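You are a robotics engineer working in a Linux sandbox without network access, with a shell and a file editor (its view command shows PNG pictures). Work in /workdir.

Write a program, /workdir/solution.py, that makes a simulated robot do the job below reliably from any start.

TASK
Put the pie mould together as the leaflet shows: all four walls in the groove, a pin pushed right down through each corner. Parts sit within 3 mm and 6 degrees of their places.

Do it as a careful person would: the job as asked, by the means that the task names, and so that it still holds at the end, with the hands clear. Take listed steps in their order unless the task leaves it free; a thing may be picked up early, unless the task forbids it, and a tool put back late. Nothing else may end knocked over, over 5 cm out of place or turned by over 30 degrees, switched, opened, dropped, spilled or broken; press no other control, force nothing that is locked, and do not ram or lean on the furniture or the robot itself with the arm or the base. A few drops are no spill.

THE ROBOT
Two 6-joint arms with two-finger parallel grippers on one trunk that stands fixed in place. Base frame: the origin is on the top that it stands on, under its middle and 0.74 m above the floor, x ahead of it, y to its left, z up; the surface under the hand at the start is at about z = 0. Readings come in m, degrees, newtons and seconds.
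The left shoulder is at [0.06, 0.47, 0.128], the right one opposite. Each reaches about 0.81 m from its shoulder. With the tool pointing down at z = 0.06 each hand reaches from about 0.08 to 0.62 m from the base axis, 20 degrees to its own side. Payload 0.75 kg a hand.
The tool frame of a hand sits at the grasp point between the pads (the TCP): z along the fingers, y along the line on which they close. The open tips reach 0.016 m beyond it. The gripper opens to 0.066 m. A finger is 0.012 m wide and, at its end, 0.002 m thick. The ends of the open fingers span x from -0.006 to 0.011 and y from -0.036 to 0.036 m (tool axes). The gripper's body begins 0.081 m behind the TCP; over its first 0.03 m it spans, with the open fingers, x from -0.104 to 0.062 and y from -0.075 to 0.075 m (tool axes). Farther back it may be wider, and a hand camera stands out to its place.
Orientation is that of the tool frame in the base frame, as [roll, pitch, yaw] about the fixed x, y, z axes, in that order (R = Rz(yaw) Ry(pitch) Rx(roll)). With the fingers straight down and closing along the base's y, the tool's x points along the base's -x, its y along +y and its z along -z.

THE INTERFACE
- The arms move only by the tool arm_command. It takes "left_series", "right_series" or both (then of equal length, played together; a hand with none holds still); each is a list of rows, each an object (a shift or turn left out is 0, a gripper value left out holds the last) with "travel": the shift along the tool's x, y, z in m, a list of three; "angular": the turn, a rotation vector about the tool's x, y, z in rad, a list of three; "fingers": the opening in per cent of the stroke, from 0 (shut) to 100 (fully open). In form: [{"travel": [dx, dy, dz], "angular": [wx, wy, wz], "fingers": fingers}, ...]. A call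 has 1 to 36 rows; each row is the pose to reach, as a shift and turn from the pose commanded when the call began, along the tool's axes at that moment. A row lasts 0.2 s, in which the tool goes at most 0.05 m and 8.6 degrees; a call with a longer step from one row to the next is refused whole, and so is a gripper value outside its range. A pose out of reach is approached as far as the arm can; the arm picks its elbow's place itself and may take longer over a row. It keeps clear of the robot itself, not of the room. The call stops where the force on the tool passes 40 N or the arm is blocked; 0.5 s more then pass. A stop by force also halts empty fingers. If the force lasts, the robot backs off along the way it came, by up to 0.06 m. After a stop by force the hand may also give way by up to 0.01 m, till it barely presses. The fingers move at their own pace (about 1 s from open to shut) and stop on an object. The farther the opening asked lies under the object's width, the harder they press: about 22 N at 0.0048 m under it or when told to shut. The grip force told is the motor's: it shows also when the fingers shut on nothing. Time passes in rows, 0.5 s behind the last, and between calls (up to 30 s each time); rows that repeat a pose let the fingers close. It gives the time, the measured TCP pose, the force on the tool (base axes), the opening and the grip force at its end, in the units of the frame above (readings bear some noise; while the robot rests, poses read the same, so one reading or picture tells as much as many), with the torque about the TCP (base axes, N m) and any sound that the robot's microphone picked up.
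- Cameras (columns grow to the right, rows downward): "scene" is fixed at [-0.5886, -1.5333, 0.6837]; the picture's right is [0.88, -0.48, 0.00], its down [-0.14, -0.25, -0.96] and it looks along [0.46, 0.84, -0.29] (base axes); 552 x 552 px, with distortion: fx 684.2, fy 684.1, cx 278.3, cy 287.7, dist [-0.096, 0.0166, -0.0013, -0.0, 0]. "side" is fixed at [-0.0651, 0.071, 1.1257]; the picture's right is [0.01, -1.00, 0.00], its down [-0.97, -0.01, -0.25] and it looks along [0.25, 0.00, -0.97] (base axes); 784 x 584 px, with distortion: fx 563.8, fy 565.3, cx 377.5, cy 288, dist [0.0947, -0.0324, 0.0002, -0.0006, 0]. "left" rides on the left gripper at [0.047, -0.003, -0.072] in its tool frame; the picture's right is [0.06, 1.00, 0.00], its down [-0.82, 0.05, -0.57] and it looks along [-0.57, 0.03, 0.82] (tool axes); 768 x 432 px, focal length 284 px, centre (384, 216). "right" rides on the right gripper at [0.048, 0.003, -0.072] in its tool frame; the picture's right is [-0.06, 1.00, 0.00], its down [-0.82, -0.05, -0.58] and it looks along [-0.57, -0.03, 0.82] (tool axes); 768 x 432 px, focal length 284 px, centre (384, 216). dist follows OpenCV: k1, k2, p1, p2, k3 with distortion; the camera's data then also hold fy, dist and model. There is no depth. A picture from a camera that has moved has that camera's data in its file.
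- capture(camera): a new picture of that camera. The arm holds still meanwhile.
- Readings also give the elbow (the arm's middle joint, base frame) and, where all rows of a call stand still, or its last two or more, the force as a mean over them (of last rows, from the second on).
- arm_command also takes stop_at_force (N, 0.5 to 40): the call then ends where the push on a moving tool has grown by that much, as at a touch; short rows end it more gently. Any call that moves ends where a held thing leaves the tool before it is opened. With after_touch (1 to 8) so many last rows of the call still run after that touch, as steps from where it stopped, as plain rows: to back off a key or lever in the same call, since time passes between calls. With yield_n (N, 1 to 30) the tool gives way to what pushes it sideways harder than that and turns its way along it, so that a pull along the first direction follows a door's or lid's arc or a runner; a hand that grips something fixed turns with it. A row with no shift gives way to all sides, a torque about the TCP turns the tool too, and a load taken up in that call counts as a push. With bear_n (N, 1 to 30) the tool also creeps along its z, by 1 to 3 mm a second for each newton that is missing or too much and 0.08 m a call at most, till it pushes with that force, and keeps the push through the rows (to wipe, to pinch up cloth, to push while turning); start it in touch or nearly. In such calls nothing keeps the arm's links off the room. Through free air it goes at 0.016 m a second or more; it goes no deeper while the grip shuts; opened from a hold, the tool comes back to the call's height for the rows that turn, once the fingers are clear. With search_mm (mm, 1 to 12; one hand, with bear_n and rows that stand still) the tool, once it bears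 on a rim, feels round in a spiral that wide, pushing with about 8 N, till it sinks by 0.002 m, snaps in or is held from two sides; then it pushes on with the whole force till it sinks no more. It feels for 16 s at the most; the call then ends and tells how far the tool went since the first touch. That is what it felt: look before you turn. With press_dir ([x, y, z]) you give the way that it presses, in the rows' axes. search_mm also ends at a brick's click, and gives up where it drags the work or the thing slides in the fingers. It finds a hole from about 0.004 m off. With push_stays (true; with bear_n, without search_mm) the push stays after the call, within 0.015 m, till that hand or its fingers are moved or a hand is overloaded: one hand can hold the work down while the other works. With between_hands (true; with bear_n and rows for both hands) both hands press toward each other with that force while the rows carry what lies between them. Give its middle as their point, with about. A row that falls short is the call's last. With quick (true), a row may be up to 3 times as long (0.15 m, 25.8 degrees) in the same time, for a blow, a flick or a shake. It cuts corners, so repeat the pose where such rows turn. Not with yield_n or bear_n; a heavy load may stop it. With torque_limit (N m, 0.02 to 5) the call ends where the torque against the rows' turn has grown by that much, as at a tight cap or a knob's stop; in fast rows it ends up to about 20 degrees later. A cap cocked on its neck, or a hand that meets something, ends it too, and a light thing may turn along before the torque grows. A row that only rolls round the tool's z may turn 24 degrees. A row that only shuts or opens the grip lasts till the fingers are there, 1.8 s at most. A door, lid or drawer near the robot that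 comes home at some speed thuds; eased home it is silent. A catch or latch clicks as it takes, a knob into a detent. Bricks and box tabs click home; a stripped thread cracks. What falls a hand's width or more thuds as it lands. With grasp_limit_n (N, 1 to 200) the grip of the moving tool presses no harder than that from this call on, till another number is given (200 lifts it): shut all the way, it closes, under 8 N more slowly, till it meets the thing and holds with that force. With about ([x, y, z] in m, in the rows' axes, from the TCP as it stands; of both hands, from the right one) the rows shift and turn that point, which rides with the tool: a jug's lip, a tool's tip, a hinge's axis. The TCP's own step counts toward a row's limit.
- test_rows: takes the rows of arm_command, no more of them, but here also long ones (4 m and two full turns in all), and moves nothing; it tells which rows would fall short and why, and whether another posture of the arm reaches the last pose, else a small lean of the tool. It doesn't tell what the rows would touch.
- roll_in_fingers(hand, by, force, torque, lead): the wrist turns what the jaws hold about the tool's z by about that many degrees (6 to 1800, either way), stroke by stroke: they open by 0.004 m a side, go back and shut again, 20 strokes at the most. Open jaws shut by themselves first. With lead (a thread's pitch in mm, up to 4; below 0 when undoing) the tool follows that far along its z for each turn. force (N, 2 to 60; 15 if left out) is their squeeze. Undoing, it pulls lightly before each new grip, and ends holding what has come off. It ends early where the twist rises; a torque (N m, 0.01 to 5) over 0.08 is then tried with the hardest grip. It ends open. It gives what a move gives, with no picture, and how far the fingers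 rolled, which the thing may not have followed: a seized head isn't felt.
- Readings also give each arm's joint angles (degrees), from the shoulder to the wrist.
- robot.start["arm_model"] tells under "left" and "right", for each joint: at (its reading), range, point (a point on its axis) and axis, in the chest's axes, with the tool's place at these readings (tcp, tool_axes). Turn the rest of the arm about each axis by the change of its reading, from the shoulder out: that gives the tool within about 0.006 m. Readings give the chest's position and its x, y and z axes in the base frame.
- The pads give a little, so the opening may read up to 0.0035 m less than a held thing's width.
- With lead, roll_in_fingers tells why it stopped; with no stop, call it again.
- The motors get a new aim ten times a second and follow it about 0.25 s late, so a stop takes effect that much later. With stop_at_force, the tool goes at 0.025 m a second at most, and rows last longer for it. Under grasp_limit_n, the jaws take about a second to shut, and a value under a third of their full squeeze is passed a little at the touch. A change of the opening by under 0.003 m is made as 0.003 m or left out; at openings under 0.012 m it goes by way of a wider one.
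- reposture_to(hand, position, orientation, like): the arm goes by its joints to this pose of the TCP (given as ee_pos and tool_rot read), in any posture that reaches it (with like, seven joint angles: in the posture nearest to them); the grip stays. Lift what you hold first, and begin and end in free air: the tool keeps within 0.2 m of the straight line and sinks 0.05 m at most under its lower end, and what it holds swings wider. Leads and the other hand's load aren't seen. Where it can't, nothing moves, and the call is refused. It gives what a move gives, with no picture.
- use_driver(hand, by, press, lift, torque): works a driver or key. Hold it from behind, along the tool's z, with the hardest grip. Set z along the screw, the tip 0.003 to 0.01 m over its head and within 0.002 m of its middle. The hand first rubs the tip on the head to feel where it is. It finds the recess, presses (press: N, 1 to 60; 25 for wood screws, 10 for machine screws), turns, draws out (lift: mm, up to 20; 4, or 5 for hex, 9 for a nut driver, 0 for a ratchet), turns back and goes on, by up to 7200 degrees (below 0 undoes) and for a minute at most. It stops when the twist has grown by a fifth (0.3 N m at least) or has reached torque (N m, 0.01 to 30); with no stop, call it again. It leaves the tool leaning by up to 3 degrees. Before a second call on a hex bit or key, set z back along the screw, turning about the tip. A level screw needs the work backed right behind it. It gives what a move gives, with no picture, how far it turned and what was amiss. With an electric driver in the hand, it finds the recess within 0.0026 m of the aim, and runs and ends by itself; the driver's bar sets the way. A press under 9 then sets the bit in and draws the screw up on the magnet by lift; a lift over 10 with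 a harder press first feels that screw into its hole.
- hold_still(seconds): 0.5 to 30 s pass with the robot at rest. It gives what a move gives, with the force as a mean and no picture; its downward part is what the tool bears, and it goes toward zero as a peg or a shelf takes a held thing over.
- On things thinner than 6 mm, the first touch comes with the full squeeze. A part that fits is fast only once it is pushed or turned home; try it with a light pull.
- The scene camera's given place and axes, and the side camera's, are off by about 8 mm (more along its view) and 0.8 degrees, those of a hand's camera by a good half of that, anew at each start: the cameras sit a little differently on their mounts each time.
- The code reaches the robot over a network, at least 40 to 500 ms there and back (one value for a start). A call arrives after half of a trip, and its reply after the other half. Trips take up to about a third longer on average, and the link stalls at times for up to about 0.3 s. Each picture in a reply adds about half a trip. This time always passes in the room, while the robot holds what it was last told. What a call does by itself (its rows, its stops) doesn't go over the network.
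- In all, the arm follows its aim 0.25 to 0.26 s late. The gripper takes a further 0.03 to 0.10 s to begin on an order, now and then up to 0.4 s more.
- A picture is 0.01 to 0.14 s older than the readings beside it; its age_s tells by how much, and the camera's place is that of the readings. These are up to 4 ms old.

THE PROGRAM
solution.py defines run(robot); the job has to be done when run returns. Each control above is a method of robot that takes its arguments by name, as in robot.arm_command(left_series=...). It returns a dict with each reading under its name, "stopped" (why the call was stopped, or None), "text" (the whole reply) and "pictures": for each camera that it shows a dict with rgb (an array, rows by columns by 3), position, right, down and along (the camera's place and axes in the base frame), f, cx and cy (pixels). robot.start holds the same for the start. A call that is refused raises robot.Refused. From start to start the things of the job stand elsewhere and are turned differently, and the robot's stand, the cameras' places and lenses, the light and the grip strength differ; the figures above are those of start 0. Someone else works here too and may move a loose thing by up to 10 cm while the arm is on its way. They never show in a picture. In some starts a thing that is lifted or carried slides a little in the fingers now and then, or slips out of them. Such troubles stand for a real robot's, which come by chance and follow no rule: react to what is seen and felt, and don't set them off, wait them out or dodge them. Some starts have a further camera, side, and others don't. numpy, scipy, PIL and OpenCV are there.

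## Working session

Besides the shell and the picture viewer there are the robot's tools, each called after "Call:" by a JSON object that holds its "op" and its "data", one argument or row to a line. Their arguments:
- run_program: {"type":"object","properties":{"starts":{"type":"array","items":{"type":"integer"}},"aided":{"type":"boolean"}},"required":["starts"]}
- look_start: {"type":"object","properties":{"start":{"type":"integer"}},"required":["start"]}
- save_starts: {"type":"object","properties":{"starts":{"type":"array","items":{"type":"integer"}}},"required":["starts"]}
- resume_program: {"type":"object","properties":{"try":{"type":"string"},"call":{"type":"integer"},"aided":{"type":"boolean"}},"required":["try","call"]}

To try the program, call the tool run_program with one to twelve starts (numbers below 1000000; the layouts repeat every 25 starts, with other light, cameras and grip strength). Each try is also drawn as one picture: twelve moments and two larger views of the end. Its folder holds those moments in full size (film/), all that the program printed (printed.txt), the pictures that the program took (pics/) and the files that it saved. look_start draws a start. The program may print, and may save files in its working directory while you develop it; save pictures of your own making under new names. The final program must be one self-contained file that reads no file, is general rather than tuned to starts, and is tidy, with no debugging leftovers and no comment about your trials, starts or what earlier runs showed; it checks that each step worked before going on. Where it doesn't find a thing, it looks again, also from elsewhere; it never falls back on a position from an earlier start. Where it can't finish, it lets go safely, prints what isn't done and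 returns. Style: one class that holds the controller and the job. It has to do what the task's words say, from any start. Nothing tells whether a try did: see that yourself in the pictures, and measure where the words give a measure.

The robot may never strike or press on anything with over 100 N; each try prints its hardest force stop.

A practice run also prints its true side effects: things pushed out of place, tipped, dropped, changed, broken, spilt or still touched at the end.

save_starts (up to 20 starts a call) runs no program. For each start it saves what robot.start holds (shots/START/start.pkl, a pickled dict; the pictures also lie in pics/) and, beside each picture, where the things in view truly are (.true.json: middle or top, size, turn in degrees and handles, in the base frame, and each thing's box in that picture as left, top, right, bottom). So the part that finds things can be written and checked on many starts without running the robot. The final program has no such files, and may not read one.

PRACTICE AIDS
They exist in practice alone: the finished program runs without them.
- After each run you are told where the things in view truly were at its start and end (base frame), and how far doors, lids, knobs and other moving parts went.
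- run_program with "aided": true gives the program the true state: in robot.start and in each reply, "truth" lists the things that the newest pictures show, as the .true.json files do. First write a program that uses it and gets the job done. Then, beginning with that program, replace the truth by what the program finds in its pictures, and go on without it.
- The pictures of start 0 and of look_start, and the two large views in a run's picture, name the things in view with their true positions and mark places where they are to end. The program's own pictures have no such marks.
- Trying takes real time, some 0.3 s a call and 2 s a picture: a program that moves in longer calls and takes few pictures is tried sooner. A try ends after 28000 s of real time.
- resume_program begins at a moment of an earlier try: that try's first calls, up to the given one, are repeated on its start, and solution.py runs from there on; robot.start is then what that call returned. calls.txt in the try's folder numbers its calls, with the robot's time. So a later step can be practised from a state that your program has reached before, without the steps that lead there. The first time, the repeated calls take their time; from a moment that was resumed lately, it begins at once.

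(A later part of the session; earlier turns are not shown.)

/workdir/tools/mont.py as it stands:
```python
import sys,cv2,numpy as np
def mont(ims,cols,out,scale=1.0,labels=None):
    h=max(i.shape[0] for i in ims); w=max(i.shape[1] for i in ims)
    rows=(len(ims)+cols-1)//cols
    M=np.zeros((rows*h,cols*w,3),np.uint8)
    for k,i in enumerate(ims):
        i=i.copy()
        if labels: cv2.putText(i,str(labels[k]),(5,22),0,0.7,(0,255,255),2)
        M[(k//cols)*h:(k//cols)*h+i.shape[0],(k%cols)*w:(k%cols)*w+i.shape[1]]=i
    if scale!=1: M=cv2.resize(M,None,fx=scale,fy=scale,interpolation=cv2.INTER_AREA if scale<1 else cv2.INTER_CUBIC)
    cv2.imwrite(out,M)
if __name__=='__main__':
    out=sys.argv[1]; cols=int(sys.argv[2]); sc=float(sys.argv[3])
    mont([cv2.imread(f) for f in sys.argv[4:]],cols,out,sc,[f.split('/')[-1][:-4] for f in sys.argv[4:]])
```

```bash
cd /workdir; cat src/f_plan.py src/g_find.py src/d_arm.py; cat tools/devsol.py; cat tools/xl5.py; cat tools/build.py; cat tools/summ.py; cat tools/seg.sh
```

```text
    # ------------------------------------------------------------ planning

    def obstacles(self, without=()):
        loads = [arm.load for arm in self.arms.values()]
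        return ROBOT_PARTS + [(self.pose(name) @ SHAPES[thing.model].lean, SHAPES[thing.model].bounds, 0.0)
                              for name, thing in self.things.items()
                              if thing.model not in (None, 'fingers', 'mouth') and name not in loads and name not in without]

    def balls(self, hand):
        """The balls of a gripper and of the lower edge of what it holds."""
        arm = self.arms[hand]
        balls = hand_balls(arm.opening)
        if arm.load:
            (low, _, _), (high, _, _) = SHAPES[self.things[arm.load].model].bounds
            points = carry(self.between(hand, arm.load), np.outer(np.linspace(low, high, 9), X))
            balls = np.vstack([balls, np.c_[points, np.full(len(points), 0.025)]])
        return balls

    def travel(self, hand, goal, opening=None):
        """Swing to a pose, over or round whatever is in the way."""
        start, end = backward(hand, self.pose(hand)), backward(hand, goal)
        length = max(norm(self.pose(hand)[:3, 3] - goal[:3, 3]) / 0.022, np.abs(end - start).max() / (6 * DEG))
        shares = np.sin(np.linspace(0, math.pi / 2, int(length * 1.3) + 4)[1:]) ** 2
        plain = np.array([forward(hand, start + share * (end - start)) for share in shares])
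        arch = np.sin(shares * math.pi)[:, None] ** 0.6
        inward = (SHOULDERS[hand] - plain[:, :3, 3]) * (1, 1, 0)
        ways = [(lift, pull) for lift in (0, 0.02, 0.04, 0.07, 0.11) for pull in (0, 0.15, 0.3)]
        routes = np.array([plain] * len(ways))
        for route, (lift, pull) in zip(routes, ways):
            route[:, :3, 3] += arch * (lift * Z + pull * inward)
        costs = (crowding(routes, self.balls(hand), self.obstacles()) + strain(hand, routes)).sum(1) + np.dot(ways, (10, 3))
        return self.follow(hand, [self.joints_for(hand, pose) for pose in routes[costs.argmin()]], opening)

    def park(self, hand):
        """Bring a hand back to its own side, clear of the other's work."""
        if self.miss(hand, RESTS[hand]) > 0.06:
            self.travel(hand, RESTS[hand])

    def awkwardness(self, hand, places, kind, obstacles):
        """For places of a part, the cost of holding it there and above: axes for the tilt and the side are added."""
        holds = np.array([[side @ pointing_down(kind.grasp, 0, tilt) for side in (frame(), HALF_TURN)] for tilt in TILTS])
        low = places[..., None, None, :, :] @ holds
        high, balls = frame(kind.hover * Z) @ low, hand_balls(kind.opening)
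        costs = strain(hand, high) + crowding(low, balls, obstacles) + crowding(high, balls, obstacles)
        return costs + TILTS[:, None] * 0.6, holds

    def choose_grasp(self, hand, part, seat):
        """The tool's pose on a part that suits both where the part is and where it goes."""
        kind, obstacles = KINDS[self.things[part].model], self.obstacles([part])
        here, holds = self.awkwardness(hand, self.pose(part), kind, obstacles)
        there, _ = self.awkwardness(hand, self.pose('base') @ seat, kind, obstacles)
        costs = here + there.min(1, keepdims=True)
        return holds[np.unravel_index(costs.argmin(), costs.shape)]

    def site_costs(self, sites):
        """How hard it would be to build the mould with its base at each of these poses."""
        obstacles, costs = self.obstacles(self.family('base')), 0
        for model, kind in KINDS.items():
            seated, _ = self.awkwardness(self.hands[model], sites[:, None] @ np.array(kind.seats), kind, obstacles)
            costs = costs + seated.min((2, 3)).max(1)
        return costs

    def family(self, name):
        return [name] + [other for other, thing in self.things.items() if thing.parent == name and thing.model in KINDS]

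    def plan_slide(self):
        """The hand, its pose on the base's lip and the base's way to a better site; None if it lies well enough."""
        start, obstacles = self.pose('base'), self.obstacles(self.family('base'))
        best, plan = self.site_costs(start[None])[0] - 0.5, None
        if best < 0.5:
            return None
        x, y, yaw = start[0, 3], start[1, 3], yaw_of(start)
        moves = np.array([(to_x - x, to_y - y, swing) for to_x in np.arange(0.1, max(x, 0.2) + 0.01, 0.015)
                          for to_y in np.arange(-0.09, 0.091, 0.015) for swing in np.radians(np.arange(-90, 91, 10))])
        sites = np.array([level(x + dx, y + dy, 0, yaw + swing) for dx, dy, swing in moves])
        rim = oblong(106, 51, 7, 0, step=20)[:, :3]
        rim = np.c_[np.vstack([rim, np.array([(a * 106, b * 51, 7) for a in (1, -1) for b in (1, -1)]) * MM]), np.full(len(rim) + 4, 0.016)]
        costs = self.site_costs(sites) + 3 * crowding(sites, rim, obstacles) + 3 * norm(moves[:, :2], axis=1) + 0.3 * np.abs(moves[:, 2])
        shares, allowed = np.linspace(0, 1, 37), crowding(start, rim, obstacles)
        lips = np.array([side @ pointing_down((0, -0.0435, 0.021), facing) for side in (frame(), HALF_TURN) for facing in (0, math.pi)])
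        for index in np.argsort(costs)[:60]:
            dx, dy, swing = moves[index]
            for bow, timing in [(bow, timing) for bow in (0, 0.03, 0.06) for timing in (1, 0.5, 2)]:
                way = np.array([level(x + s * dx + bow * math.sin(s * math.pi), y + s * dy, 0, yaw + swing * s ** timing) for s in shares])
                cost = costs[index] + 3 * max(crowding(way, rim, obstacles).max() - allowed, 0) + 3 * bow
                for hand in [hand for hand in HANDS if cost < best and not self.arms[hand].load]:
                    held = way[:, None] @ lips
                    effort = (strain(hand, frame(0.03 * Z) @ held) + crowding(held, hand_balls(0.01), obstacles)).max(0)
                    if cost + 0.5 * effort.min() < best:
                        best, plan = cost + 0.5 * effort.min(), (hand, lips[effort.argmin()], way)
        return plan

    # ------------------------------------------------------------ finding things

    def stock(self, station):
        """The walls that are fitted together with a rack; parts in other stations may lean, and are measured apart."""
        return self.family(station)[1:] if station.endswith('rack') else []

    def contents(self, station):
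        """The shapes that make up a station, with their poses in it; a store not seen before is taken to be full."""
        if station in self.things:
            return [(self.things[name].model, self.between(station, name)) for name in self.family(station)]
        return [(station, frame())] + [(model, slot) for model, kind in KINDS.items() if kind.store == station for slot in kind.slots]

    def search(self, view, station, known, xs, ys, yaws=np.radians(np.arange(0, 180, 7.5))):
        """The best fit of a station to a view, anywhere on a grid that the known stations leave free; or None."""
        camera, slope = self.pose(view.camera), self.sensitivity(view.camera, None)
        others = [(model, self.between(view.camera, name) @ within) for name in known for model, within in self.contents(name)]
        others += [(self.things[arm.load].model, self.between(view.camera, arm.load)) for arm in self.arms.values() if arm.load]
        tilt = math.sqrt(np.trace(slope[3:5] @ self.cover @ slope[3:5].T) / 2) / DEG
        results = []
        for place, colour in likely_places(view, camera, station, xs, ys, yaws, 4):
            if colour > 0.35 and all(norm((self.pose(name) - place)[:2, 3]) > 0.07 for name in known):
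                ray = inv(place)[:3] @ camera[:, 3]
                height = np.r_[0, 0, 1, place[1, 3], -place[0, 3], 0] @ slope
                depth = np.r_[ray / ray[2], 0, 0, 0] * math.sqrt(height @ self.cover @ height)
                cover = np.diag(spread((10, 10, 0.5), (tilt, tilt, 5)) ** 2) + np.outer(depth, depth)
                result = fit(view, inv(camera) @ place, self.contents(station), others, cover)
                seen = camera @ result.pose
                foot = camera[:3, 3] + (seen - camera)[:3, 3] * camera[2, 3] / (camera - seen)[2, 3]
                result.place, result.merit = level(*foot[:2], 0, yaw_of(seen)), colour + result.match
                results += [result] if result.match > 0.33 and result.seen > 40 else []
        return max(results, key=lambda result: result.merit, default=None)

    def put_on_table(self, station, place):
        """Enter a station at a place, the same way round as before, or for the first time with all its parts."""
        if station in self.things:
            place = max((place, place @ HALF_TURN), key=lambda pose: np.trace(pose[:2, :2].T @ self.pose(station)[:2, :2]))
        parts = [] if station in self.things else self.contents(station)[1:]
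        self.attach(station, None, place, STATION_ERROR, station)
        for number, (model, slot) in enumerate(parts):
            self.attach(f'{model} {number + 1}', station, slot, KINDS[model].play, model)
            self.things[f'{model} {number + 1}'].slot = slot

    def views(self):
        """Views of the table: from the side camera, where there is one, and then from ever more lookouts of the hands."""
        if 'side' in self.robot.start['pictures']:
            yield self.look('side')
        for hand, lookout in LOOKOUTS:
            self.park(OTHER[hand])
            self.travel(hand, lookout, None if self.arms[hand].load else STROKE)
            yield self.look(hand)

    def find(self, stations, cameras=()):
        """Look until these stations are found and these cameras have been used; be less choosy with each view."""
        missing, unused, best = list(stations), {camera + ' camera' for camera in cameras}, {}
        for hand in HANDS:
            self.park(hand)
        for count, view in enumerate(self.views()):
            known = [name for name in STATIONS if name in self.things and name not in missing]
            for name in known:
                self.observe(view, name, self.stock(name), 0.45)
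            found = {name: self.search(view, name, known, np.arange(-0.1, 0.44, 0.01), np.arange(-0.5, 0.5, 0.01)) for name in missing}
            for name in sorted(filter(found.get, found), key=lambda name: -found[name].merit):
                place = found[name].place
                if found[name].merit > 1.3 - 0.05 * count and all(norm((self.pose(other) - place)[:2, 3]) > 0.07 for other in known):
                    self.put_on_table(name, place)
                    if self.observe(view, name, self.stock(name)).good:
                        missing.remove(name)
                        known.append(name)
            leaflet = self.search(view, 'leaflet', [], np.arange(0.3, 0.6, 0.01), np.arange(-0.35, 0.35, 0.01),
                                  np.radians(np.arange(-130, -49, 4))) if cameras else None
            if leaflet and leaflet.merit > best.get('leaflet', 0.9):
                best['leaflet'] = leaflet.merit
                self.attach('leaflet', None, leaflet.place, np.zeros(6), 'leaflet')
            unused.discard(view.camera)
            if not missing and not unused:
                return
        raise RuntimeError('not found: ' + ', '.join(missing))

    def locate(self, view, station):
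        """Observe a station on arriving over it. It may have been moved meanwhile: then find it anew and start over."""
        before, group = self.pose(station), self.stock(station)
        steps = np.arange(-0.12, 0.125, 0.008)
        found = self.search(view, station, [name for name in STATIONS if name != station], before[0, 3] + steps, before[1, 3] + steps)
        rival = found.match - 0.08 if found and found.merit > 1.15 and norm((found.place - before)[:2, 3]) > 0.015 else 0
        if self.observe(view, station, group, max(0.28, rival)).good:
            return
        if found and found.merit > 1.1:
            self.put_on_table(station, found.place)
            if self.observe(view, station, group).good:
                if norm((self.pose(station) - before)[:2, 3]) < 0.015:
                    return
                raise RuntimeError(f'the {station} has been moved')
        self.mislaid.add(station)
        raise RuntimeError(f'the {station} is not where it was')


# ---------------------------------------------------------------- the arms

SHOULDERS = {'left': np.array([0.06, 0.47, 0.128]), 'right': np.array([0.06, -0.47, 0.128])}
UPPER_ARM, FOREARM, HAND_LENGTH = np.array([0.06, 0, 0.3]), 0.3, 0.1997
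JOINT_LIMITS = np.radians([(-175, -104, 2, -175, -105, -175), (175, 70, 178, 175, 126, 175)])


def links(hand, q):
    """The frames of the elbow, the wrist and the tool for six joint angles."""
    upper = turn(Z * q[0]) @ turn(Y * q[1])
    elbow = frame(SHOULDERS[hand] + upper @ UPPER_ARM, upper @ turn(Y * q[2]))
    wrist = elbow @ frame(Z * FOREARM, turn(Z * q[3]) @ turn(Y * q[4]))
    return elbow, wrist, wrist @ level(0, 0, HAND_LENGTH, q[5])


def forward(hand, q):
    return links(hand, q)[2]


def backward(hand, pose):
    """The joint angles for a tool pose, elbow up and wrist bent down; the nearest stretch if it is out of reach."""
    wrist = pose[:3, 3] - HAND_LENGTH * pose[:3, 2] - SHOULDERS[hand]
    span, upper, crook = norm(wrist), norm(UPPER_ARM), math.atan2(UPPER_ARM[0], UPPER_ARM[2])
    bend = math.acos(np.clip((span ** 2 - upper ** 2 - FOREARM ** 2) / (2 * upper * FOREARM), -1, 1))
    lean = math.atan2(norm(wrist[:2]), wrist[2]) - math.atan2(FOREARM * math.sin(bend), upper + FOREARM * math.cos(bend))
    waist = math.atan2(wrist[1], wrist[0])
    rest = (turn(Z * waist) @ turn(Y * (lean + bend))).T @ pose[:3, :3]
    return np.array([waist, lean - crook, bend + crook, math.atan2(rest[1, 2], rest[0, 2]),
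                     math.acos(np.clip(rest[2, 2], -1, 1)), math.atan2(rest[2, 1], -rest[2, 0])])


def friction_band(hand, q):
    """How far each joint's aim may differ from its angle before it moves; the shoulder's grows with the reach."""
    reach = norm((forward(hand, q)[:3, 3] - SHOULDERS[hand])[:2])
    return np.radians([0.25, 0.05 + 1.25 * reach, 0.45, 0.08, 0.06, 0.2])


def eased(steps):
    """Shares of a way in about that many even steps, with a gentle end."""
    sizes = np.r_[np.ones(int(steps) + 1), 0.6, 0.25]
    return np.cumsum(sizes) / sizes.sum()


def plan_error(pose, goal, point):
    """How a pose differs from a goal as seen from above: the shift of a point of it, and 50 mm for each radian."""
    return np.r_[(carry(pose, point) - carry(goal, point))[:2], 0.05 * turn_vector(pose[:3, :3] @ goal[:3, :3].T)[2]]


def pointing_down(position, yaw=0.0, tilt=0.0):
    """A tool pose with the camera behind the fingers, which face yaw and are tilted forward."""
    return frame(position, turn(Z * yaw) @ turn(-Y * tilt) @ np.diag([-1.0, 1.0, -1.0]))


def hand_balls(opening):
    """Balls (centre and radius, tool frame) that hold the gripper and a margin round it."""
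    half = opening / MM / 2
    sided = np.array([(3, half + 1, 10, 10), (0, half + 8, -15, 20), (0, half + 10, -45, 30), (2, 39, -91, 47)])
    middle = [(-85, 0, -118, 39), (40, 0, -88, 32), (0, 0, -150, 65), (0, 0, -210, 66)]
    return np.vstack([sided, sided * (1, -1, 1, 1), middle]) * MM


def crowding(poses, balls, obstacles):
    """For each pose, a cost for how deep its balls reach into obstacles, each a pose, a box and a rounding."""
    centres = np.einsum('...ij,mj->...mi', poses[..., :3, :3], balls[:, :3]) + poses[..., None, :3, 3]
    cost = np.zeros(poses.shape[:-2])
    for pose, (low, high), rounding in obstacles:
        local = carry(inv(pose), centres)
        depth = balls[:, 3] + rounding - norm(local - np.clip(local, low, high), axis=-1)
        cost += (np.maximum(depth.max(-1), 0) / (10 * MM)) ** 2
    return cost


def strain(hand, poses):
    """For each tool pose, a cost that passes 1 as the arm nears full stretch, its own waist or the end of its roll."""
    wrist = poses[..., :3, 3] - HAND_LENGTH * poses[..., :3, 2] - SHOULDERS[hand]
    span, radius = norm(wrist, axis=-1), norm(wrist[..., :2], axis=-1)
    facing = -poses[..., :2, 0] / norm(poses[..., :2, 0], axis=-1, keepdims=True)
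    roll = np.arccos(np.clip((facing * wrist[..., :2]).sum(-1) / radius, -1, 1))
    excess = np.array([(span - 0.55) / 0.025, (0.13 - radius) / 0.03, (roll - 135 * DEG) / (15 * DEG)])
    return (np.maximum(excess, 0) ** 2).sum(0) + 0.03 * roll


ROBOT_PARTS = [(frame(), (-0.1 * Z, 0.04 * Z), 0.054), (frame((0.011, 0, 0.06), turn(-20 * DEG * Y)), (0 * Z, 0.7 * Z), 0.028),
               *[(frame(shoulder * (1, 1, 0)), (0 * Z, 0.14 * Z), 0.05) for shoulder in SHOULDERS.values()]]
import sys; sys.path.insert(0,'/workdir/tools')
from xl5 import *
def run(robot):
    s=Dev(robot)
    try: s.run()
    except SystemExit as e: print('EXIT',e); s.truth('','scene')
    s.truth('')
from dv import *
from lay import things as lay_things
def put_stations(s,L,sig=.3):
    t=lay_things(L)
    for n,k in (('base','mould base'),('narrow rack',)*2,('wide rack',)*2,('pin block',)*2):
        if k in t: p=level(*t[k][0]['centre'][:2],0,t[k][0]['yaw']*DEG)
        else:
            w={'pin block':'corner pin','wide rack':'long mould wall','narrow rack':'short mould wall'}[k]
            q=np.array([x['centre'][:2] for x in t[w]]); p=level(*q.mean(0),0,t[w][0]['yaw']*DEG)
        s.attach(n,None,p,STATION_ERROR*sig,n)
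    for m,k in KINDS.items():
        for i,slot in enumerate(k.slots): s.attach(f'{m} {i}',k.store,slot,k.play,m)
    if 'leaflet' in t and 'leaflet' in SHAPES:
        x=t['leaflet'][0]; s.attach('leaflet',None,level(*x['centre'][:2],0,x['yaw']*DEG),STATION_ERROR*.1,'leaflet')
    s.hands={m:'left' if s.pose(k.store)[1,3]>0 else 'right' for m,k in KINDS.items()}
class Fake:
    def __init__(s,i): s.start=pickle.load(open(f'/workdir/shots/{i}/start.pkl','rb'))
class Dev(MouldJob):
    n=0; quiet=False; step=''
    def observe(s,view,name,group=(),least=.33,**k):
        before=s.between(view.camera,name); t=time.time()
        slope=s.sensitivity(view.camera,name); rec=dict(cam=view.camera,at=view.pose[:3,3],name=name,pose=before,cover=slope@s.cover@slope.T+np.diag(spread(.1,.04)**2),step=s.step,parent=s.things[name].parent,
            members=[(s.things[m].model,s.between(name,m)) for m in (name,*group)],others=[(t_.model,s.between(view.camera,o)) for o,t_ in s.things.items() if t_.model and o!=name and o not in group])
        r=MouldJob.observe(s,view,name,group,least,**k)
        rec.update(match=r.match,result=r.pose,n=getattr(view,'n',s.n+1)); pickle.dump(rec,open('fits.pkl','ab'))
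        if not hasattr(view,'im'): s.n+=1; view.im=canvas(view); view.n=s.n
        members=[(s.things[m].model,s.between(name,m)) for m in (name,*group)]
        others=[(t_.model,s.between(view.camera,o)) for o,t_ in s.things.items() if t_.model and o!=name and o not in group]
        dots(view.im,view,r.pose,members,others); cv2.imwrite(f'o{view.n:03d}.jpg',view.im)
        s.log(f'  o{view.n} {view.camera[0]} {name} m {r.match:.2f} n {r.seen:.0f} |x| {norm(r.x):.1f} d',mm(six_of(inv(before)@r.pose)).round(1),'' if r.good else 'BAD')
        return r
    def log(s,*a): print(*a,file=open('log.txt','a'))
    def follow(s,hand,path,*a,**k):
        r=MouldJob.follow(s,hand,path,*a,**k); A=s.arms[hand]; P=forward(hand,A.q); G=forward(hand,path[-1])
        s.log(f'    f {hand[0]} {len(path)} err',mm(np.r_[carry(P,Z*.08)-carry(G,Z*.08),turn_vector(P[:3,:3]@G[:3,:3].T)]).round(1),A.force,A.width,f'z {P[2,3]:.3f} e {A.q[2]/DEG:.0f}','' if r else 'STOP')
        return r
    def grip(s,hand,*a,**k):
        MouldJob.grip(s,hand,*a,**k); s.log('   grip',hand[0],a,s.arms[hand].width,s.arms[hand].force)
    def trim(s,h,goal,point,*a,**k):
        r=MouldJob.trim(s,h,goal,point,*a,**k); P=s.pose(h)
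        s.log('   trim',mm(np.r_[carry(P,point)-carry(goal,point),turn_vector(P[:3,:3]@goal[:3,:3].T)]).round(1)); return r
    def inspect(s,hand,station,parts=(),*a,**k):
        r=MouldJob.inspect(s,hand,station,parts,*a,**k)
        for p in parts if station=='base' else ():
            s.log('REL',p,min((mm(s.offset(p,seat)).round(1) for seat in KINDS[s.things[p].model].seats),key=lambda e:norm(e[:2])))
        return r
    def enter_pin(s,hand,pin,seat):
        r=MouldJob.enter_pin(s,hand,pin,seat); s.log('ENTER',r,(s.between(pin,'mouth')[:3,3]*1000).round(1) if 'mouth' in s.things else ''); return r
    def search(s,view,station,*a,**k):
        r=MouldJob.search(s,view,station,*a,**k)
        s.log('  search',view.camera[0],station,r and f'merit {r.merit:.2f} m {r.match:.2f} n {r.seen:.0f} at {(r.place[:2,3]*1000).round()} {yaw_of(r.place)/DEG:.0f}'); return r
    def back_off(s):
        s.log('!! SETBACK',sys.exc_info()[1]); s.truth(''); return MouldJob.back_off(s)
    def truth(s,name,c='side'):
        t=[(x['name'][:5],x['centre'],x['yaw'],x['tilt']) for x in s.robot.capture(camera=c).get('truth',[]) if name in x['name']] if 'truth' in s.robot.start else None; s.log('truth',name,t); return t
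    def tilts(s):
        if 'truth' in s.robot.start:
            b=s.pose('base')[:2,3]
            s.log('TILTS',[(x['name'][:5],x['centre'],x['tilt']) for x in s.robot.capture(camera='side').get('truth',[]) if 'wall' in x['name'] and norm(x['centre'][:2]-b)<.12])
def _trace(n):
    f=getattr(MouldJob,n)
    def g(s,*a,**k):
        s.step=n; s.log('>>',n,*[x for x in a if isinstance(x,(str,list))]); r=f(s,*a,**k)
        if n in ('seat_wall','straighten','oversee'): s.tilts()
        return r
    setattr(Dev,n,g)
for _n in ('slide_base','fetch','seat_wall','seat_pin','straighten','put_back','oversee','find'): _trace(_n)
import glob,sys
def source(): return ''.join(open(f).read() for f in sorted(glob.glob('/workdir/src/[a-z]_*.py')))
if __name__=='__main__': open(sys.argv[1] if len(sys.argv)>1 else '/workdir/tools/built.py','w').write(source())
import sys,glob,re
# one line per run: counts of steps, setbacks with their step
for d in sorted(glob.glob(f'/workdir/runs/{sys.argv[1]}*'),key=lambda d:int(d.split('start')[1])):
    L=open(d+'/log.txt').read().split('\n'); step=''; ev=[]
    for l in L:
        if l.startswith('>>'): step=l[3:]
        if l.startswith('!!'): ev.append(f'[{step}: {l[11:]}]')
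    c=lambda k:sum(l.startswith('>> '+k) for l in L)
    print(d.split('start')[1],'slide',c('slide_base'),'str',c('straighten'),'back',c('put_back'),'BAD',sum('BAD' in l for l in L),*ev[:6])
# seg.sh RUN 'pattern' nth lines : log lines from the nth match on, compact
cut -c1-135 /workdir/runs/$1*/log.txt | tr -s ' ' | sed 's/\[ /[/g; s/ \]/]/g; s/ wall / /g' | grep -v -e search -e '^truth' | awk -v n=$3 "/$2/{c++} c>=n" | awk '/^ f/{last=$0; next} {if(last!="")print last; last=""; print}' | head -$4
```

```bash
cd /workdir; cat src/c_vision.py; python tools/summ.py 031
```

```text
# ---------------------------------------------------------------- fitting shapes to pictures

EDGE_TRUST = 1.5


def make_view(picture):
    """A picture made ready for measuring: undistorted, with a plane for yellowness, the dark arms and fingers masked."""
    rgb, f = np.ascontiguousarray(picture['rgb'][..., :3], np.uint8), picture['f']
    focal, centre = np.array([f, picture.get('fy', f)]), np.array([picture['cx'], picture['cy']]) - 0.5
    if picture.get('dist') is not None:
        matrix = np.array([[focal[0], 0, centre[0]], [0, focal[1], centre[1]], [0, 0, 1]])
        rgb = cv2.undistort(rgb, matrix, np.array(picture['dist'], float))
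    image = cv2.GaussianBlur(rgb.astype(np.float32), (0, 0), 0.6)
    peak = image.max(2)
    dark = (peak < 0.33 * np.percentile(peak, 80)).astype(np.uint8)
    _, patch, sizes, _ = cv2.connectedComponentsWithStats(cv2.morphologyEx(dark, cv2.MORPH_OPEN, np.ones((13, 13), np.uint8)))
    bulk = ((sizes[patch, cv2.CC_STAT_AREA] > 2500) & (patch > 0)).astype(np.uint8)
    dark &= cv2.dilate(bulk, np.ones((21, 21), np.uint8))
    image = np.dstack([image, 70 * np.log((image[..., 1] + 14) / (image[..., 2] + 14))])
    dark &= 1 - cv2.dilate((image[..., 3] > 95).astype(np.uint8), np.ones((11, 11), np.uint8))
    axes = Rotation.from_matrix(np.array([picture['right'], picture['down'], picture['along']], float).T).as_matrix()
    return SimpleNamespace(image=image, focal=focal, centre=centre, pose=frame(picture['position'], axes), maps=None,
                           blocked=cv2.dilate(dark, np.ones((5, 5), np.uint8)))


def pixels(view, points):
    return points[..., :2] / np.maximum(points[..., 2:], 1e-3) * view.focal + view.centre


def rays(view, uv):
    uv = np.asarray(uv, float)
    return np.concatenate([(uv - view.centre) / view.focal, np.ones(uv.shape[:-1] + (1,))], -1)


def sample(image, uv):
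    uv = uv.astype(np.float32)
    return cv2.remap(image, uv[..., 0], uv[..., 1], cv2.INTER_LINEAR, borderMode=cv2.BORDER_REPLICATE)


def in_sight(view, uv, margin=3):
    height, width = view.blocked.shape
    inside = ((uv > margin) & (uv < (width - 1 - margin, height - 1 - margin))).all(-1)
    at = np.clip(np.rint(uv), 0, (width - 1, height - 1)).astype(int)
    return inside & (view.blocked[at[..., 1], at[..., 0]] == 0)


def hidden(points, scene):
    """Which points (camera frame) lie behind a box of the scene, a list of (name, pose in the camera frame)."""
    result = np.zeros(len(points), bool)
    for name, pose in scene:
        boxes, back = SHAPES[name].boxes, inv(pose)
        way = points @ back[:3, :3].T + 1e-12
        reach = (boxes[None] - back[:3, 3]) / way[:, None, None]
        enter, leave = reach.min(2).max(2), reach.max(2).min(2)
        result |= ((enter < leave) & (leave > 0) & (enter < 1 - 0.7 * MM / norm(points, axis=1)[:, None])).any(1)
    return result


def samples_of(view, pose, members, others):
    """The unhidden edge samples of members, a list of (name, pose within pose), and how they move with pose."""
    placed = [(name, pose @ within) for name, within in members]
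    rows = []
    for name, at in placed:
        row = outline(SHAPES[name], inv(at)[:3, 3])
        rows.append(np.c_[carry(at, row[:, :3]), row[:, 3:6] @ at[:3, :3].T, row[:, 6:9] @ at[:3, :3].T, row[:, 9:]])
    rows = np.vstack(rows)
    rows = rows[(rows[:, 2] > 0.02) & (np.abs(pixels(view, rows[:, :3]) - view.centre) < view.centre + 40).all(1)]
    rows = rows[~hidden(rows[:, :3], placed + others)]
    points = rows[:, :3]
    lens = (np.eye(3)[:2] - (points[:, :2] / points[:, 2:])[..., None] * Z) * view.focal[:, None] / points[:, 2:, None]
    along, inward = np.einsum('nkc,nc->nk', lens, rows[:, 3:6]), np.einsum('nkc,nc->nk', lens, rows[:, 6:9])
    length = norm(along, axis=1) + 1e-9
    normal = along[:, ::-1] * (1, -1) / length[:, None]
    normal *= np.where((normal * inward).sum(1) < 0, -1, 1)[:, None]
    shift = lens @ pose[:3, :3]
    return SimpleNamespace(uv=pixels(view, points), normal=normal, kind=rows[:, 9].astype(int),
                           weight=rows[:, 10] * np.clip(length * MM, 0.1, 1.0),
                           slope=np.concatenate([shift, np.cross(carry(inv(pose), points)[:, None], shift)], 2))


def contrast(step, kind):
    """How much a colour step across an edge (samples, places, planes) looks like that kind of edge."""
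    signed = np.einsum('npc,nc->np', step, CHANNELS[np.minimum(kind, BRASS)])
    return np.where((kind == ANY)[:, None], norm(step[..., :3], axis=2) * 0.6, signed)


def find_edges(view, found, reach):
    """For each sample the offset along its normal to the likeliest edge, and that edge's clearness from 0 to 1."""
    if not len(found.uv):
        return np.zeros(0), np.zeros(0)
    places = np.arange(-reach - 1.5, reach + 1.51, 0.5)
    line = found.uv[:, None] + places[None, :, None] * found.normal[:, None]
    along = found.normal[:, None, ::-1] * (1, -1)
    profile = (sample(view.image, line - along) + sample(view.image, line) + sample(view.image, line + along)) / 3
    response, places = contrast(profile[:, 2:] - profile[:, :-2], found.kind), places[1:-1]
    before, middle, after = response[:, :-2], response[:, 1:-1], response[:, 2:]
    clear = np.where((middle >= before) & (middle > after) & in_sight(view, line[:, 2:-2]),
                     np.clip((middle - 2) / (np.abs(middle) + 6), 0, 1), 0)
    best = (clear * np.exp(-(places[1:-1] / reach) ** 2)).argmax(1)
    a, b, c = (values[np.arange(len(best)), best] for values in (before, middle, after))
    offset = places[1:-1][best] + 0.5 * np.clip(0.5 * (a - c) / np.minimum(a - 2 * b + c, -1e-6), -0.5, 0.5)
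    return offset, clear[np.arange(len(best)), best]


def edge_maps(view):
    """Half-size maps of how near each kind of edge lies, for 12 directions and three degrees of blur."""
    if view.maps is None:
        free = (1 - view.blocked).astype(np.float32)
        slopes = [[cv2.Sobel(view.image @ channel, -1, dx, 1 - dx, scale=1 / 8) * free for dx in (1, 0)]
                  for channel in CHANNELS]
        maps = np.array([[cv2.dilate(gx * math.cos(a) + gy * math.sin(a), np.ones((2, 2), np.uint8), anchor=(0, 0))[::2, ::2]
                          for a in np.arange(12) * math.pi / 6] for gx, gy in slopes])
        maps = np.clip((maps - 2) / (np.abs(maps) + 8), 0, 1)
        either = maps[:BRASS].max(0)
        maps = np.array([*maps, np.maximum(either, np.roll(either, 6, 0))])
        maps = (maps * 255).astype(np.uint8).reshape(60, *maps.shape[2:])
        view.maps = [np.array([np.maximum(cv2.blur(cv2.dilate(m, np.ones((size, size), np.uint8)), (size, size)),
                                          view.blocked[::2, ::2] * 70) for m in maps]) for size in (5, 3, 1)]
    return view.maps


def rough_guesses(view, found, root, count):
    """The best few distinct motions, in units of the prior, from a random search over it."""
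    random = np.random.default_rng(0)
    pick = random.random(len(found.uv)) * len(found.uv) < 260
    slope, weight = found.slope[pick] @ root, found.weight[pick]
    flat = slope.reshape(-1, 6)
    layer = found.kind[pick] * 12 + np.rint(np.arctan2(*found.normal[pick].T[::-1]) * 6 / math.pi).astype(int) % 12
    power, modes = np.linalg.eigh(flat.T @ flat / len(flat))
    swarm = random.normal(size=(5000, 6))
    swarm[0] = 0
    for blur, jitter in ((0, 4.0), (0, 2.5), (1, 1.5), (1, 1.0), (2, 0.0)):
        maps = edge_maps(view)[blur]
        limit = np.array(maps.shape[:0:-1]) - 1
        at = np.clip(np.rint((found.uv[pick] + np.tensordot(swarm, slope, (1, 2))) / 2 - 0.25), 0, limit).astype(np.int32)
        inside = ((at > 0) & (at < limit)).all(2)
        score = np.where(inside, maps[layer, at[..., 1], at[..., 0]], 70) @ weight / 255 - 0.7 * (swarm ** 2).sum(1)
        swarm = swarm[np.argsort(-score)[:80]]
        if jitter:
            step = np.minimum(jitter / np.sqrt(np.maximum(power, 1e-9)), 0.5)
            swarm = np.r_[swarm, np.repeat(swarm, 20, 0) + (random.normal(size=(1600, 6)) * step) @ modes.T * 0.7]
    chosen = []
    for guess in swarm:
        if len(chosen) < count and all(np.sqrt(np.mean((flat @ (guess - other)) ** 2)) > 1.5 for other in chosen):
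            chosen.append(guess)
    return chosen


def polish(view, pose, members, others, root, x, reaches):
    """Robust least squares on the distances between sampled and seen edges."""
    for reach in reaches:
        found = samples_of(view, pose @ motion(root @ x), members, others)
        offset, clear = find_edges(view, found, reach)
        rows, step = np.einsum('nkp,nk->np', found.slope, found.normal) @ root, 0 * x
        for _ in range(6):
            trust = clear * found.weight / (1 + ((offset - rows @ step) / (0.3 * reach)) ** 2) * EDGE_TRUST / reach
            firmness = rows.T @ (rows * trust[:, None]) + np.eye(6)
            step = np.linalg.solve(firmness, rows.T @ (trust * offset) - x)
        x = x + step
    visible = found.weight * in_sight(view, found.uv)
    seen = visible.sum()
    match = (visible * clear * np.exp(-((offset - rows @ step) / 1.1) ** 2)).sum() / max(seen, 1e-6)
    return SimpleNamespace(x=x, pose=pose @ motion(root @ x), cover=root @ inv(firmness) @ root.T, seen=seen, match=match,
                           score=(match - 0.25) * seen - 1.5 * x @ x)


def fit(view, pose, members, others, cover):
    """Where a rigid group lies that is expected at pose (camera frame), give or take a motion of covariance cover."""
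    root = np.linalg.cholesky(cover + 1e-12 * np.eye(6))
    found = samples_of(view, pose, members, others)
    starts = [np.zeros(6)] + (rough_guesses(view, found, root, 3) if len(found.uv) else [])
    best = max((polish(view, pose, members, others, root, x, (4, 3, 2)) for x in starts), key=lambda result: result.score)
    return polish(view, pose, members, others, root, best.x, (2, 1.5, 1.5))


# ---------------------------------------------------------------- searching the table

def colour_map(view, wooden):
    """From -1 to 1: how much each pixel looks like wood (or else like steel or paper) rather than the red table."""
    logs = np.log(cv2.blur(view.image, (3, 3))[..., :3] + 8)
    thing = np.clip((logs[..., 1] - logs[..., 0] + 0.5) / 0.12, -1, 1)
    yellow = np.clip((logs[..., 0] - logs[..., 2] - 0.42) / 0.12, -1, 1)
    return np.minimum(thing, 0.45 + 0.55 * (yellow if wooden else -yellow)) * (1 - view.blocked)


def likely_places(view, camera, model, xs, ys, yaws, count):
    """The level poses, best first with their scores, at which a shape's colour fills its outline and ends there."""
    (_, _, low), (half_x, half_y, high) = SHAPES[model].bounds
    z = max((low + high) / 2, high - 0.02)
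    inside = np.array([(a * (half_x - 0.01), b * (half_y - 0.01), z) for a in np.linspace(-1, 1, 7) for b in (-1, -0.33, 0.33, 1)])
    ring = oblong(half_x / MM + 16, half_y / MM + 16, z / MM, 0, step=(half_x + half_y) / MM / 7)[:, :3]
    points = carry(SHAPES[model].lean, np.vstack([inside, ring]))
    weights = np.r_[np.full(len(inside), 0.55 / len(inside)), np.full(len(ring), -0.45 / len(ring))]
    colours, back = colour_map(view, model not in ('base', 'leaflet')), inv(camera)
    cells = np.array([(x, y, 0) for x in xs for y in ys])
    centres, scores = carry(back, cells).astype(np.float32), []
    for yaw in yaws:
        uv = pixels(view, centres[:, None] + (points @ (back[:3, :3] @ turn(Z * yaw)).T).astype(np.float32)).astype(np.float32)
        scores.append(cv2.remap(colours, uv[..., 0], uv[..., 1], cv2.INTER_NEAREST) @ weights)
    scores, places = np.array(scores), []
    for _ in range(count):
        i, j = np.unravel_index(scores.argmax(), scores.shape)
        places.append((level(*cells[j], yaws[i]), scores[i, j]))
        scores[np.ix_(np.abs(wrap(yaws - yaws[i], math.pi)) < 25 * DEG, norm(cells - cells[j], axis=1) < 0.03)] = -1
    return places
60 slide 2 str 3 back 0 BAD 1 [seat_wall right short wall 1: short wall 1 does not go down into the groove] [seat_wall right short wall 1: short wall 1 does not go down into the groove] [seat_wall right short wall 1: row 1 steps farther than a row can; nothing moved] [fetch right short wall 2: short wall 2 has slipped out of the fingers] [fetch left long wall 2: long wall 2 has slipped out of the fingers]
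62 slide 1 str 4 back 0 BAD 15 [seat_pin left pin 1: pin 1 does not go down] [seat_pin left pin 2: pin 2 does not find the corner] [seat_pin left pin 2: pin 2 does not find the corner] [seat_pin left pin 2: pin 2 does not find the corner] [seat_pin left pin 2: pin 2 does not go down] [seat_pin left pin 2: pin 2 does not go down]
68 slide 2 str 2 back 0 BAD 4 [slide_base left: the base is not where it was] [fetch right long wall 2: the fingers missed long wall 2] [fetch right long wall 2: the fingers missed long wall 2] [seat_pin left pin 1: pin 1 does not go down] [seat_pin left pin 2: pin 2 does not find the corner] [seat_pin left pin 2: pin 2 does not find the corner]
69 slide 0 str 0 back 0 BAD 0 [seat_pin left pin 2: pin 2 has missed the lower knuckle]
71 slide 2 str 1 back 0 BAD 0 [fetch right long wall 1: long wall 1 has slipped out of the fingers] [seat_wall right long wall 1: long wall 1 does not go down into the groove] [seat_wall right long wall 1: long wall 1 does not go down into the groove] [seat_wall right long wall 1: long wall 1 does not go down into the groove] [seat_wall right long wall 1: long wall 1 does not go down into the groove] [seat_wall right long wall 2: long wall 2 does not go down into the groove]
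```

```bash
cd /workdir; sh tools/seg.sh 031_start60 '>> seat_wall' 1 75; tail -5 runs/031_start60/printed.txt
```

```text
>> seat_wall right short 1
 f r 19 err [5. 0. -6.8 -0.6 -0.6 -0.] [-0.4 -2.9 -0.3] 0.0021 z 0.113 e 54 
 o14 r base m 0.80 n 193 |x| 1.6 d [-0.8 2.3 4.4 -0.2 0.6 0.4] 
 o14 r short 1 m 0.63 n 60 |x| 0.2 d [-0. -0. -0. -0. 0.1 -0.1] 
REL short 1 [7.5 -1. 39.9 -0.4 0.1 -0.5]
 f r 3 err [-1.1 0.1 -0.6 -0. 0. 0.1] [-0.4 3.7 -1.2] 0.0021 z 0.107 e 57 
 o15 r base m 0.76 n 151 |x| 0.4 d [0.2 -0.2 -0.2 -0.1 -0.1 -0.] 
 o15 r short 1 m 0.62 n 62 |x| 0.1 d [-0. 0. 0. 0. -0. -0.] 
REL short 1 [-1.2 0.2 34.5 -0.1 0.1 0.1]
 f r 4 err [0.8 -1. 0.2 -0.1 0.1 -0.2] [0.7 0.9 0.4] 0.0021 z 0.093 e 59 
 o16 r base m 0.76 n 129 |x| 0.9 d [-0.5 0. 0.6 -0.1 0.1 -0.] 
 o16 r short 1 m 0.61 n 60 |x| 0.1 d [0. -0. -0. -0. -0. -0.] 
REL short 1 [0.6 -0.6 19.9 0. 0.2 -0.1]
 f r 3 err [-0.2 -0.4 -0.1 -0.2 0. 0.1] [-0.4 -4.9 -0.6] 0.0021 z 0.089 e 59 
 trim [-0.3 -0.4 -0.6 -0.4 0.5 0.1]
 f r 7 err [2.3 6.8 10.9 1.5 -0.5 0.1] [-0.6 -1.3 13.3] 0.0021 z 0.082 e 61 
 o17 r base m 0.76 n 116 |x| 0.6 d [0.8 0.1 0.1 -0. -0.1 -0.2] 
 o17 r short 1 m 0.52 n 61 |x| 2.3 d [1.1 -1.1 0.1 -1.2 -1. 1.3] 
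REL short 1 [4.8 3.8 8.9 -0.1 -1.9 1.6]
 f r 30 err [0.6 6.8 5.8 1.2 -0.3 0.1] [-1. 1.7 11.7] 0.0021 z 0.076 e 61 
 o18 r base m 0.75 n 118 |x| 4.7 d [5.6 -2.3 0. -0.1 -0. -1.4] 
 o18 r short 1 m 0.66 n 63 |x| 2.3 d [6.1 0.2 1.9 0.3 -5.4 -1.2] 
REL short 1 [3.7 1. 5.8 1.4 -5.8 0.2]
 f r 30 err [1.2 4. 8.2 1. -0.3 -0.2] [-0.8 -4.3 3.8] 0.0021 z 0.076 e 56 
 o19 r base m 0.72 n 152 |x| 3.9 d [4.7 -2.7 -0.6 -1.3 0.2 -0.8] 
 o19 r short 1 m 0.65 n 60 |x| 1.9 d [3.4 0.5 0.3 0.7 -3.2 -0.8] 
REL short 1 [1.9 -0.7 7.6 1.7 -2.5 -0.3]
!! SETBACK short 1 does not go down into the groove
 f r 14 err [-1.3 0. -0.6 -0.1 0.3 0.3] [-0.6 -7.2 -2.5] 0.0021 z 0.168 e 36 
>> seat_wall right short 1
 f r 42 err [-1.6 -0.5 0.8 0. -0. 0.] [-0.8 -5.9 -2.3] 0.0021 z 0.119 e 45 
 o20 r base m 0.70 n 204 |x| 1.6 d [1.5 -1.9 2.1 -0.8 0.6 0.] 
 o20 r short 1 m 0.55 n 57 |x| 0.4 d [-0.3 0.2 -0.3 0.2 0.2 -0.] 
REL short 1 [-4.2 -2.8 49.4 1. 1.8 -0.1]
 f r 3 err [-0.3 -1.1 0.9 -0.2 0.2 -0.] [1.3 5.9 -0.4] 0.0021 z 0.106 e 44 
 o21 r base m 0.73 n 210 |x| 1.0 d [-0. -0.2 -0.1 0.4 0.1 0.1] 
 o21 r short 1 m 0.55 n 57 |x| 0.2 d [0. 0.1 -0. 0.1 -0. -0.] 
REL short 1 [-0.6 -0.9 36.2 -0. -0.2 -0.1]
 f r 5 err [-0.1 -1.5 1.8 -0.2 0.1 -0.2] [-0.7 1.2 1.3] 0.0021 z 0.091 e 46 
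 o22 r base m 0.75 n 190 |x| 1.6 d [-0.1 0. 0.4 0.4 -0. -0.1] 
 o22 r short 1 m 0.53 n 57 |x| 0.2 d [0. 0. 0. 0. -0. -0.] 
REL short 1 [-0.7 -1.3 21.3 -0.2 -0.3 -0.1]
 f r 3 err [0.4 0.2 -0.1 -0. -0.1 0.2] [0. 2.3 0.8] 0.0021 z 0.088 e 47 
 trim [0.3 0.2 1.8 0.1 -0.4 0.2]
 f r 6 err [5.4 1.3 6.5 0.5 -0.2 -0.7] [1.7 2.4 12.4] 0.0021 z 0.074 e 49 
 o23 r base m 0.73 n 150 |x| 0.7 d [-0.9 -0.1 0.1 0.2 0. -0.2] 
 o23 r short 1 m 0.50 n 57 |x| 1.6 d [-3. -0. 0.2 -0.2 1.9 -0.5] 
REL short 1 [2.2 0.9 4.8 0.3 1.4 -1.]
 f r 30 err [0.3 1.2 7. 0.6 -0. 0.1] [0.7 2.2 0.9] 0.0021 z 0.075 e 51 
 o24 r base m 0.75 n 152 |x| 1.0 d [1. 0.6 -0.1 0.1 0. 0.5] 
 o24 r short 1 m 0.50 n 57 |x| 1.0 d [-1.2 0.4 -0.2 0.4 1. -0.] 
REL short 1 [0.7 0.3 5. 1. 0.7 -0.4]
 f r 30 err [1.2 2.3 6.3 0.8 -0.2 -0.1] [-0.2 -3.8 3.3] 0.0021 z 0.075 e 51 
 o25 r base m 0.72 n 164 |x| 0.9 d [0.7 0.5 0.1 0.1 -0. 0.5] 
 o25 r short 1 m 0.51 n 55 |x| 0.9 d [-1.5 0. 0.2 -0. 1.2 -0.2] 
REL short 1 [1.5 1.1 4.4 0.6 0.8 -0.8]
!! SETBACK short 1 does not go down into the groove
 f r 14 err [-1.4 1.2 -0.4 -0. 0. 0.2] [-0.4 -4.9 -2.7] 0.0021 z 0.169 e 24 
>> seat_wall right short 1
!! SETBACK row 1 steps farther than a row can; nothing moved
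 f r 3 err [-0.1 0.2 -0.1 0.1 0. 0.1] [0.1 -4.4 -1.1] 0.0021 z 0.168 e 24 
>> seat_wall right short 1
 f r 6 err [-0.7 -0.3 -1.7 -0.1 0.1 0.4] [-1.7 -6. -0.6] 0.0021 z 0.118 e 44 
 o26 r base m 0.68 n 272 |x| 0.9 d [-1.1 0.5 0.2 0. 0.6 0.2] 
 o26 r short 1 m 0.54 n 58 |x| 0.6 d [-1. -0.1 0.1 -0.1 1.3 0.3] 
REL short 1 [-1. 0.3 49.2 0.3 1.5 0.4]
 f r 4 err [0.6 -0.8 -1.4 -0.1 0.1 -0.1] [1. 5.5 0.1] 0.0021 z 0.103 e 48 
 o27 r base m 0.69 n 264 |x| 0.3 d [0.3 -0.2 0. -0. 0. -0.1] 
 o27 r short 1 m 0.51 n 55 |x| 0.2 d [-0.2 -0. 0. -0. 0.2 0.] 
REL short 1 [-0. -1.3 33.6 -0.1 0.4 0.]
 f r 4 err [-0.1 0.5 2.2 0.3 0.1 -0.] [0. 0.7 0.4] 0.0021 z 0.092 e 50 
 o28 r base m 0.72 n 257 |x| 0.4 d [-0.3 0. 0.3 0. 0. -0.1] 
 o28 r short 1 m 0.58 n 56 |x| 0.3 d [-0.2 -0. 0. -0. 0.2 0.] 
REL short 1 [-0.3 0.7 22. 0.3 0.2 0.1]
 f r 3 err [0. -0. -0. -0. -0. -0.] [0. -0.8 -0.9] 0.0021 z 0.086 e 50 
Setback: short wall 1 does not go down into the groove.
Setback: row 1 steps farther than a row can; nothing moved.
Setback: short wall 2 has slipped out of the fingers.
Setback: long wall 2 has slipped out of the fingers.
The mould is together.
```

```bash
cd /workdir; sh tools/seg.sh 031_start60 '>> seat_wall' 4 32 | tail -20; cat tools/crop.py; python tools/crop.py 031_start60 200 0 600 330 2 1.6 24 29
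```

```text
REL short 1 [-0.3 0.7 22. 0.3 0.2 0.1]
 f r 3 err [0. -0. -0. -0. -0. -0.] [0. -0.8 -0.9] 0.0021 z 0.086 e 50 
 trim [0. -0.1 0.6 -0.3 -0.1 -0.]
 f r 6 err [2.9 4.1 6.6 1. -0.3 -0.2] [1.6 1. 12.3] 0.0021 z 0.074 e 53 
 o29 r base m 0.75 n 204 |x| 0.8 d [-0.1 -0.1 0.2 0.4 -0.1 -0.] 
 o29 r short 1 m 0.55 n 57 |x| 2.3 d [-3.5 -1.8 0. -1.8 3.3 -0.4] 
REL short 1 [0.1 1.4 4.3 -1. 2.3 -0.6]
 f r 30 err [-1.1 3.4 5.2 0.6 -0.2 0.2] [-0.2 3.9 -0.6] 0.0021 z 0.073 e 58 
 o30 r base m 0.70 n 187 |x| 3.5 d [4. 2.4 -0.2 0.3 -0.2 1.6] 
 o30 r short 1 m 0.51 n 58 |x| 2.7 d [-0.1 1.5 -0.2 1.5 0.2 0.6] 
REL short 1 [4.4 0.8 2.8 1.8 -0.4 -0.8]
 f r 4 err [-0.4 1.2 2.7 0.3 -0.1 -0.4] [-0.7 -6.7 1.] 0.0021 z 0.073 e 54 
 o31 r base m 0.71 n 198 |x| 0.8 d [0.5 0.2 0.5 -0.1 0.2 0.] 
 o31 r short 1 m 0.58 n 56 |x| 0.7 d [-0.3 -0.2 0.3 -0.2 0.4 -0.2] 
REL short 1 [4.2 1.3 2.9 0.2 0.4 -0.6]
 grip r (0.006,) 0.0059 [-1.5 -4.1 0.3]
 o32 r base m 0.72 n 200 |x| 0.3 d [0.3 -0.1 -0. 0. 0. -0.] 
 f r 3 err [0.3 -0.1 -0.4 -0. -0.1 -0.3] [0.2 -2.1 -0.4] 0.0059 z 0.072 e 54 
 trim [0.2 -0. 0.4 -0.4 1.4 -0.4]
 grip r (0.02,) 0.0199 [0.5 -1.1 0.3]
import sys,cv2,glob
from mont import mont
# crop.py RUN x0 y0 x1 y1 cols scale n...   (coordinates of the 2x overlays)
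run=glob.glob(f'/workdir/runs/{sys.argv[1]}*')[0]; x0,y0,x1,y1,cols=map(int,sys.argv[2:7]); ns=sys.argv[8:]
mont([cv2.imread(f'{run}/o{int(n):03d}.jpg')[y0:y1,x0:x1] for n in ns],cols,'/workdir/view/a.png',float(sys.argv[7]),ns)
```

View /workdir/view/a.png

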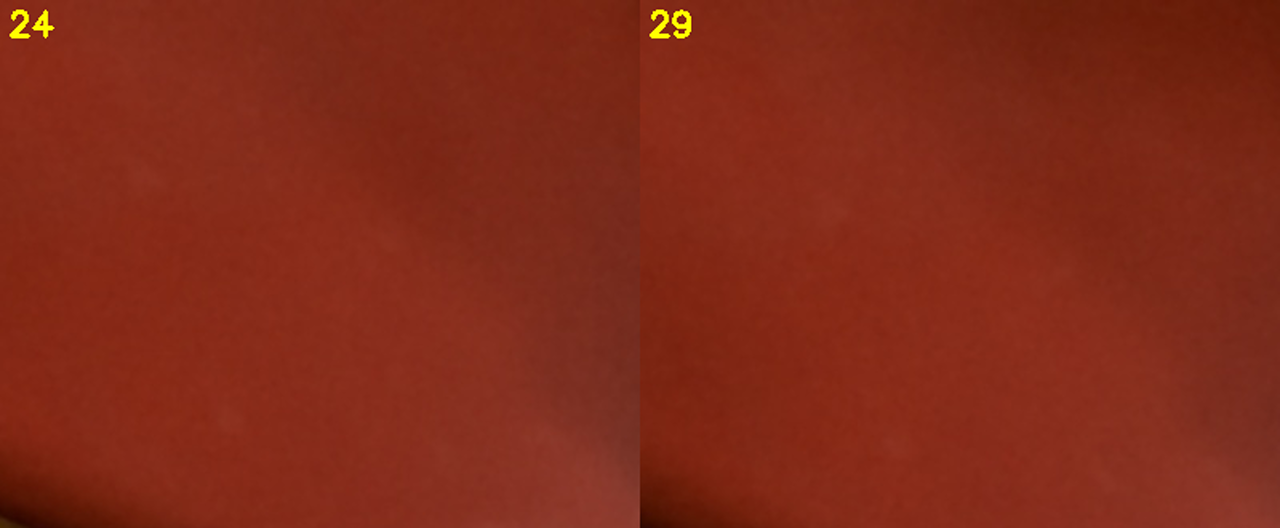

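```bash
cd /workdir; python tools/crop.py 031_start60 400 150 1200 800 2 0.9 24 31
```

```text
(no output)
```

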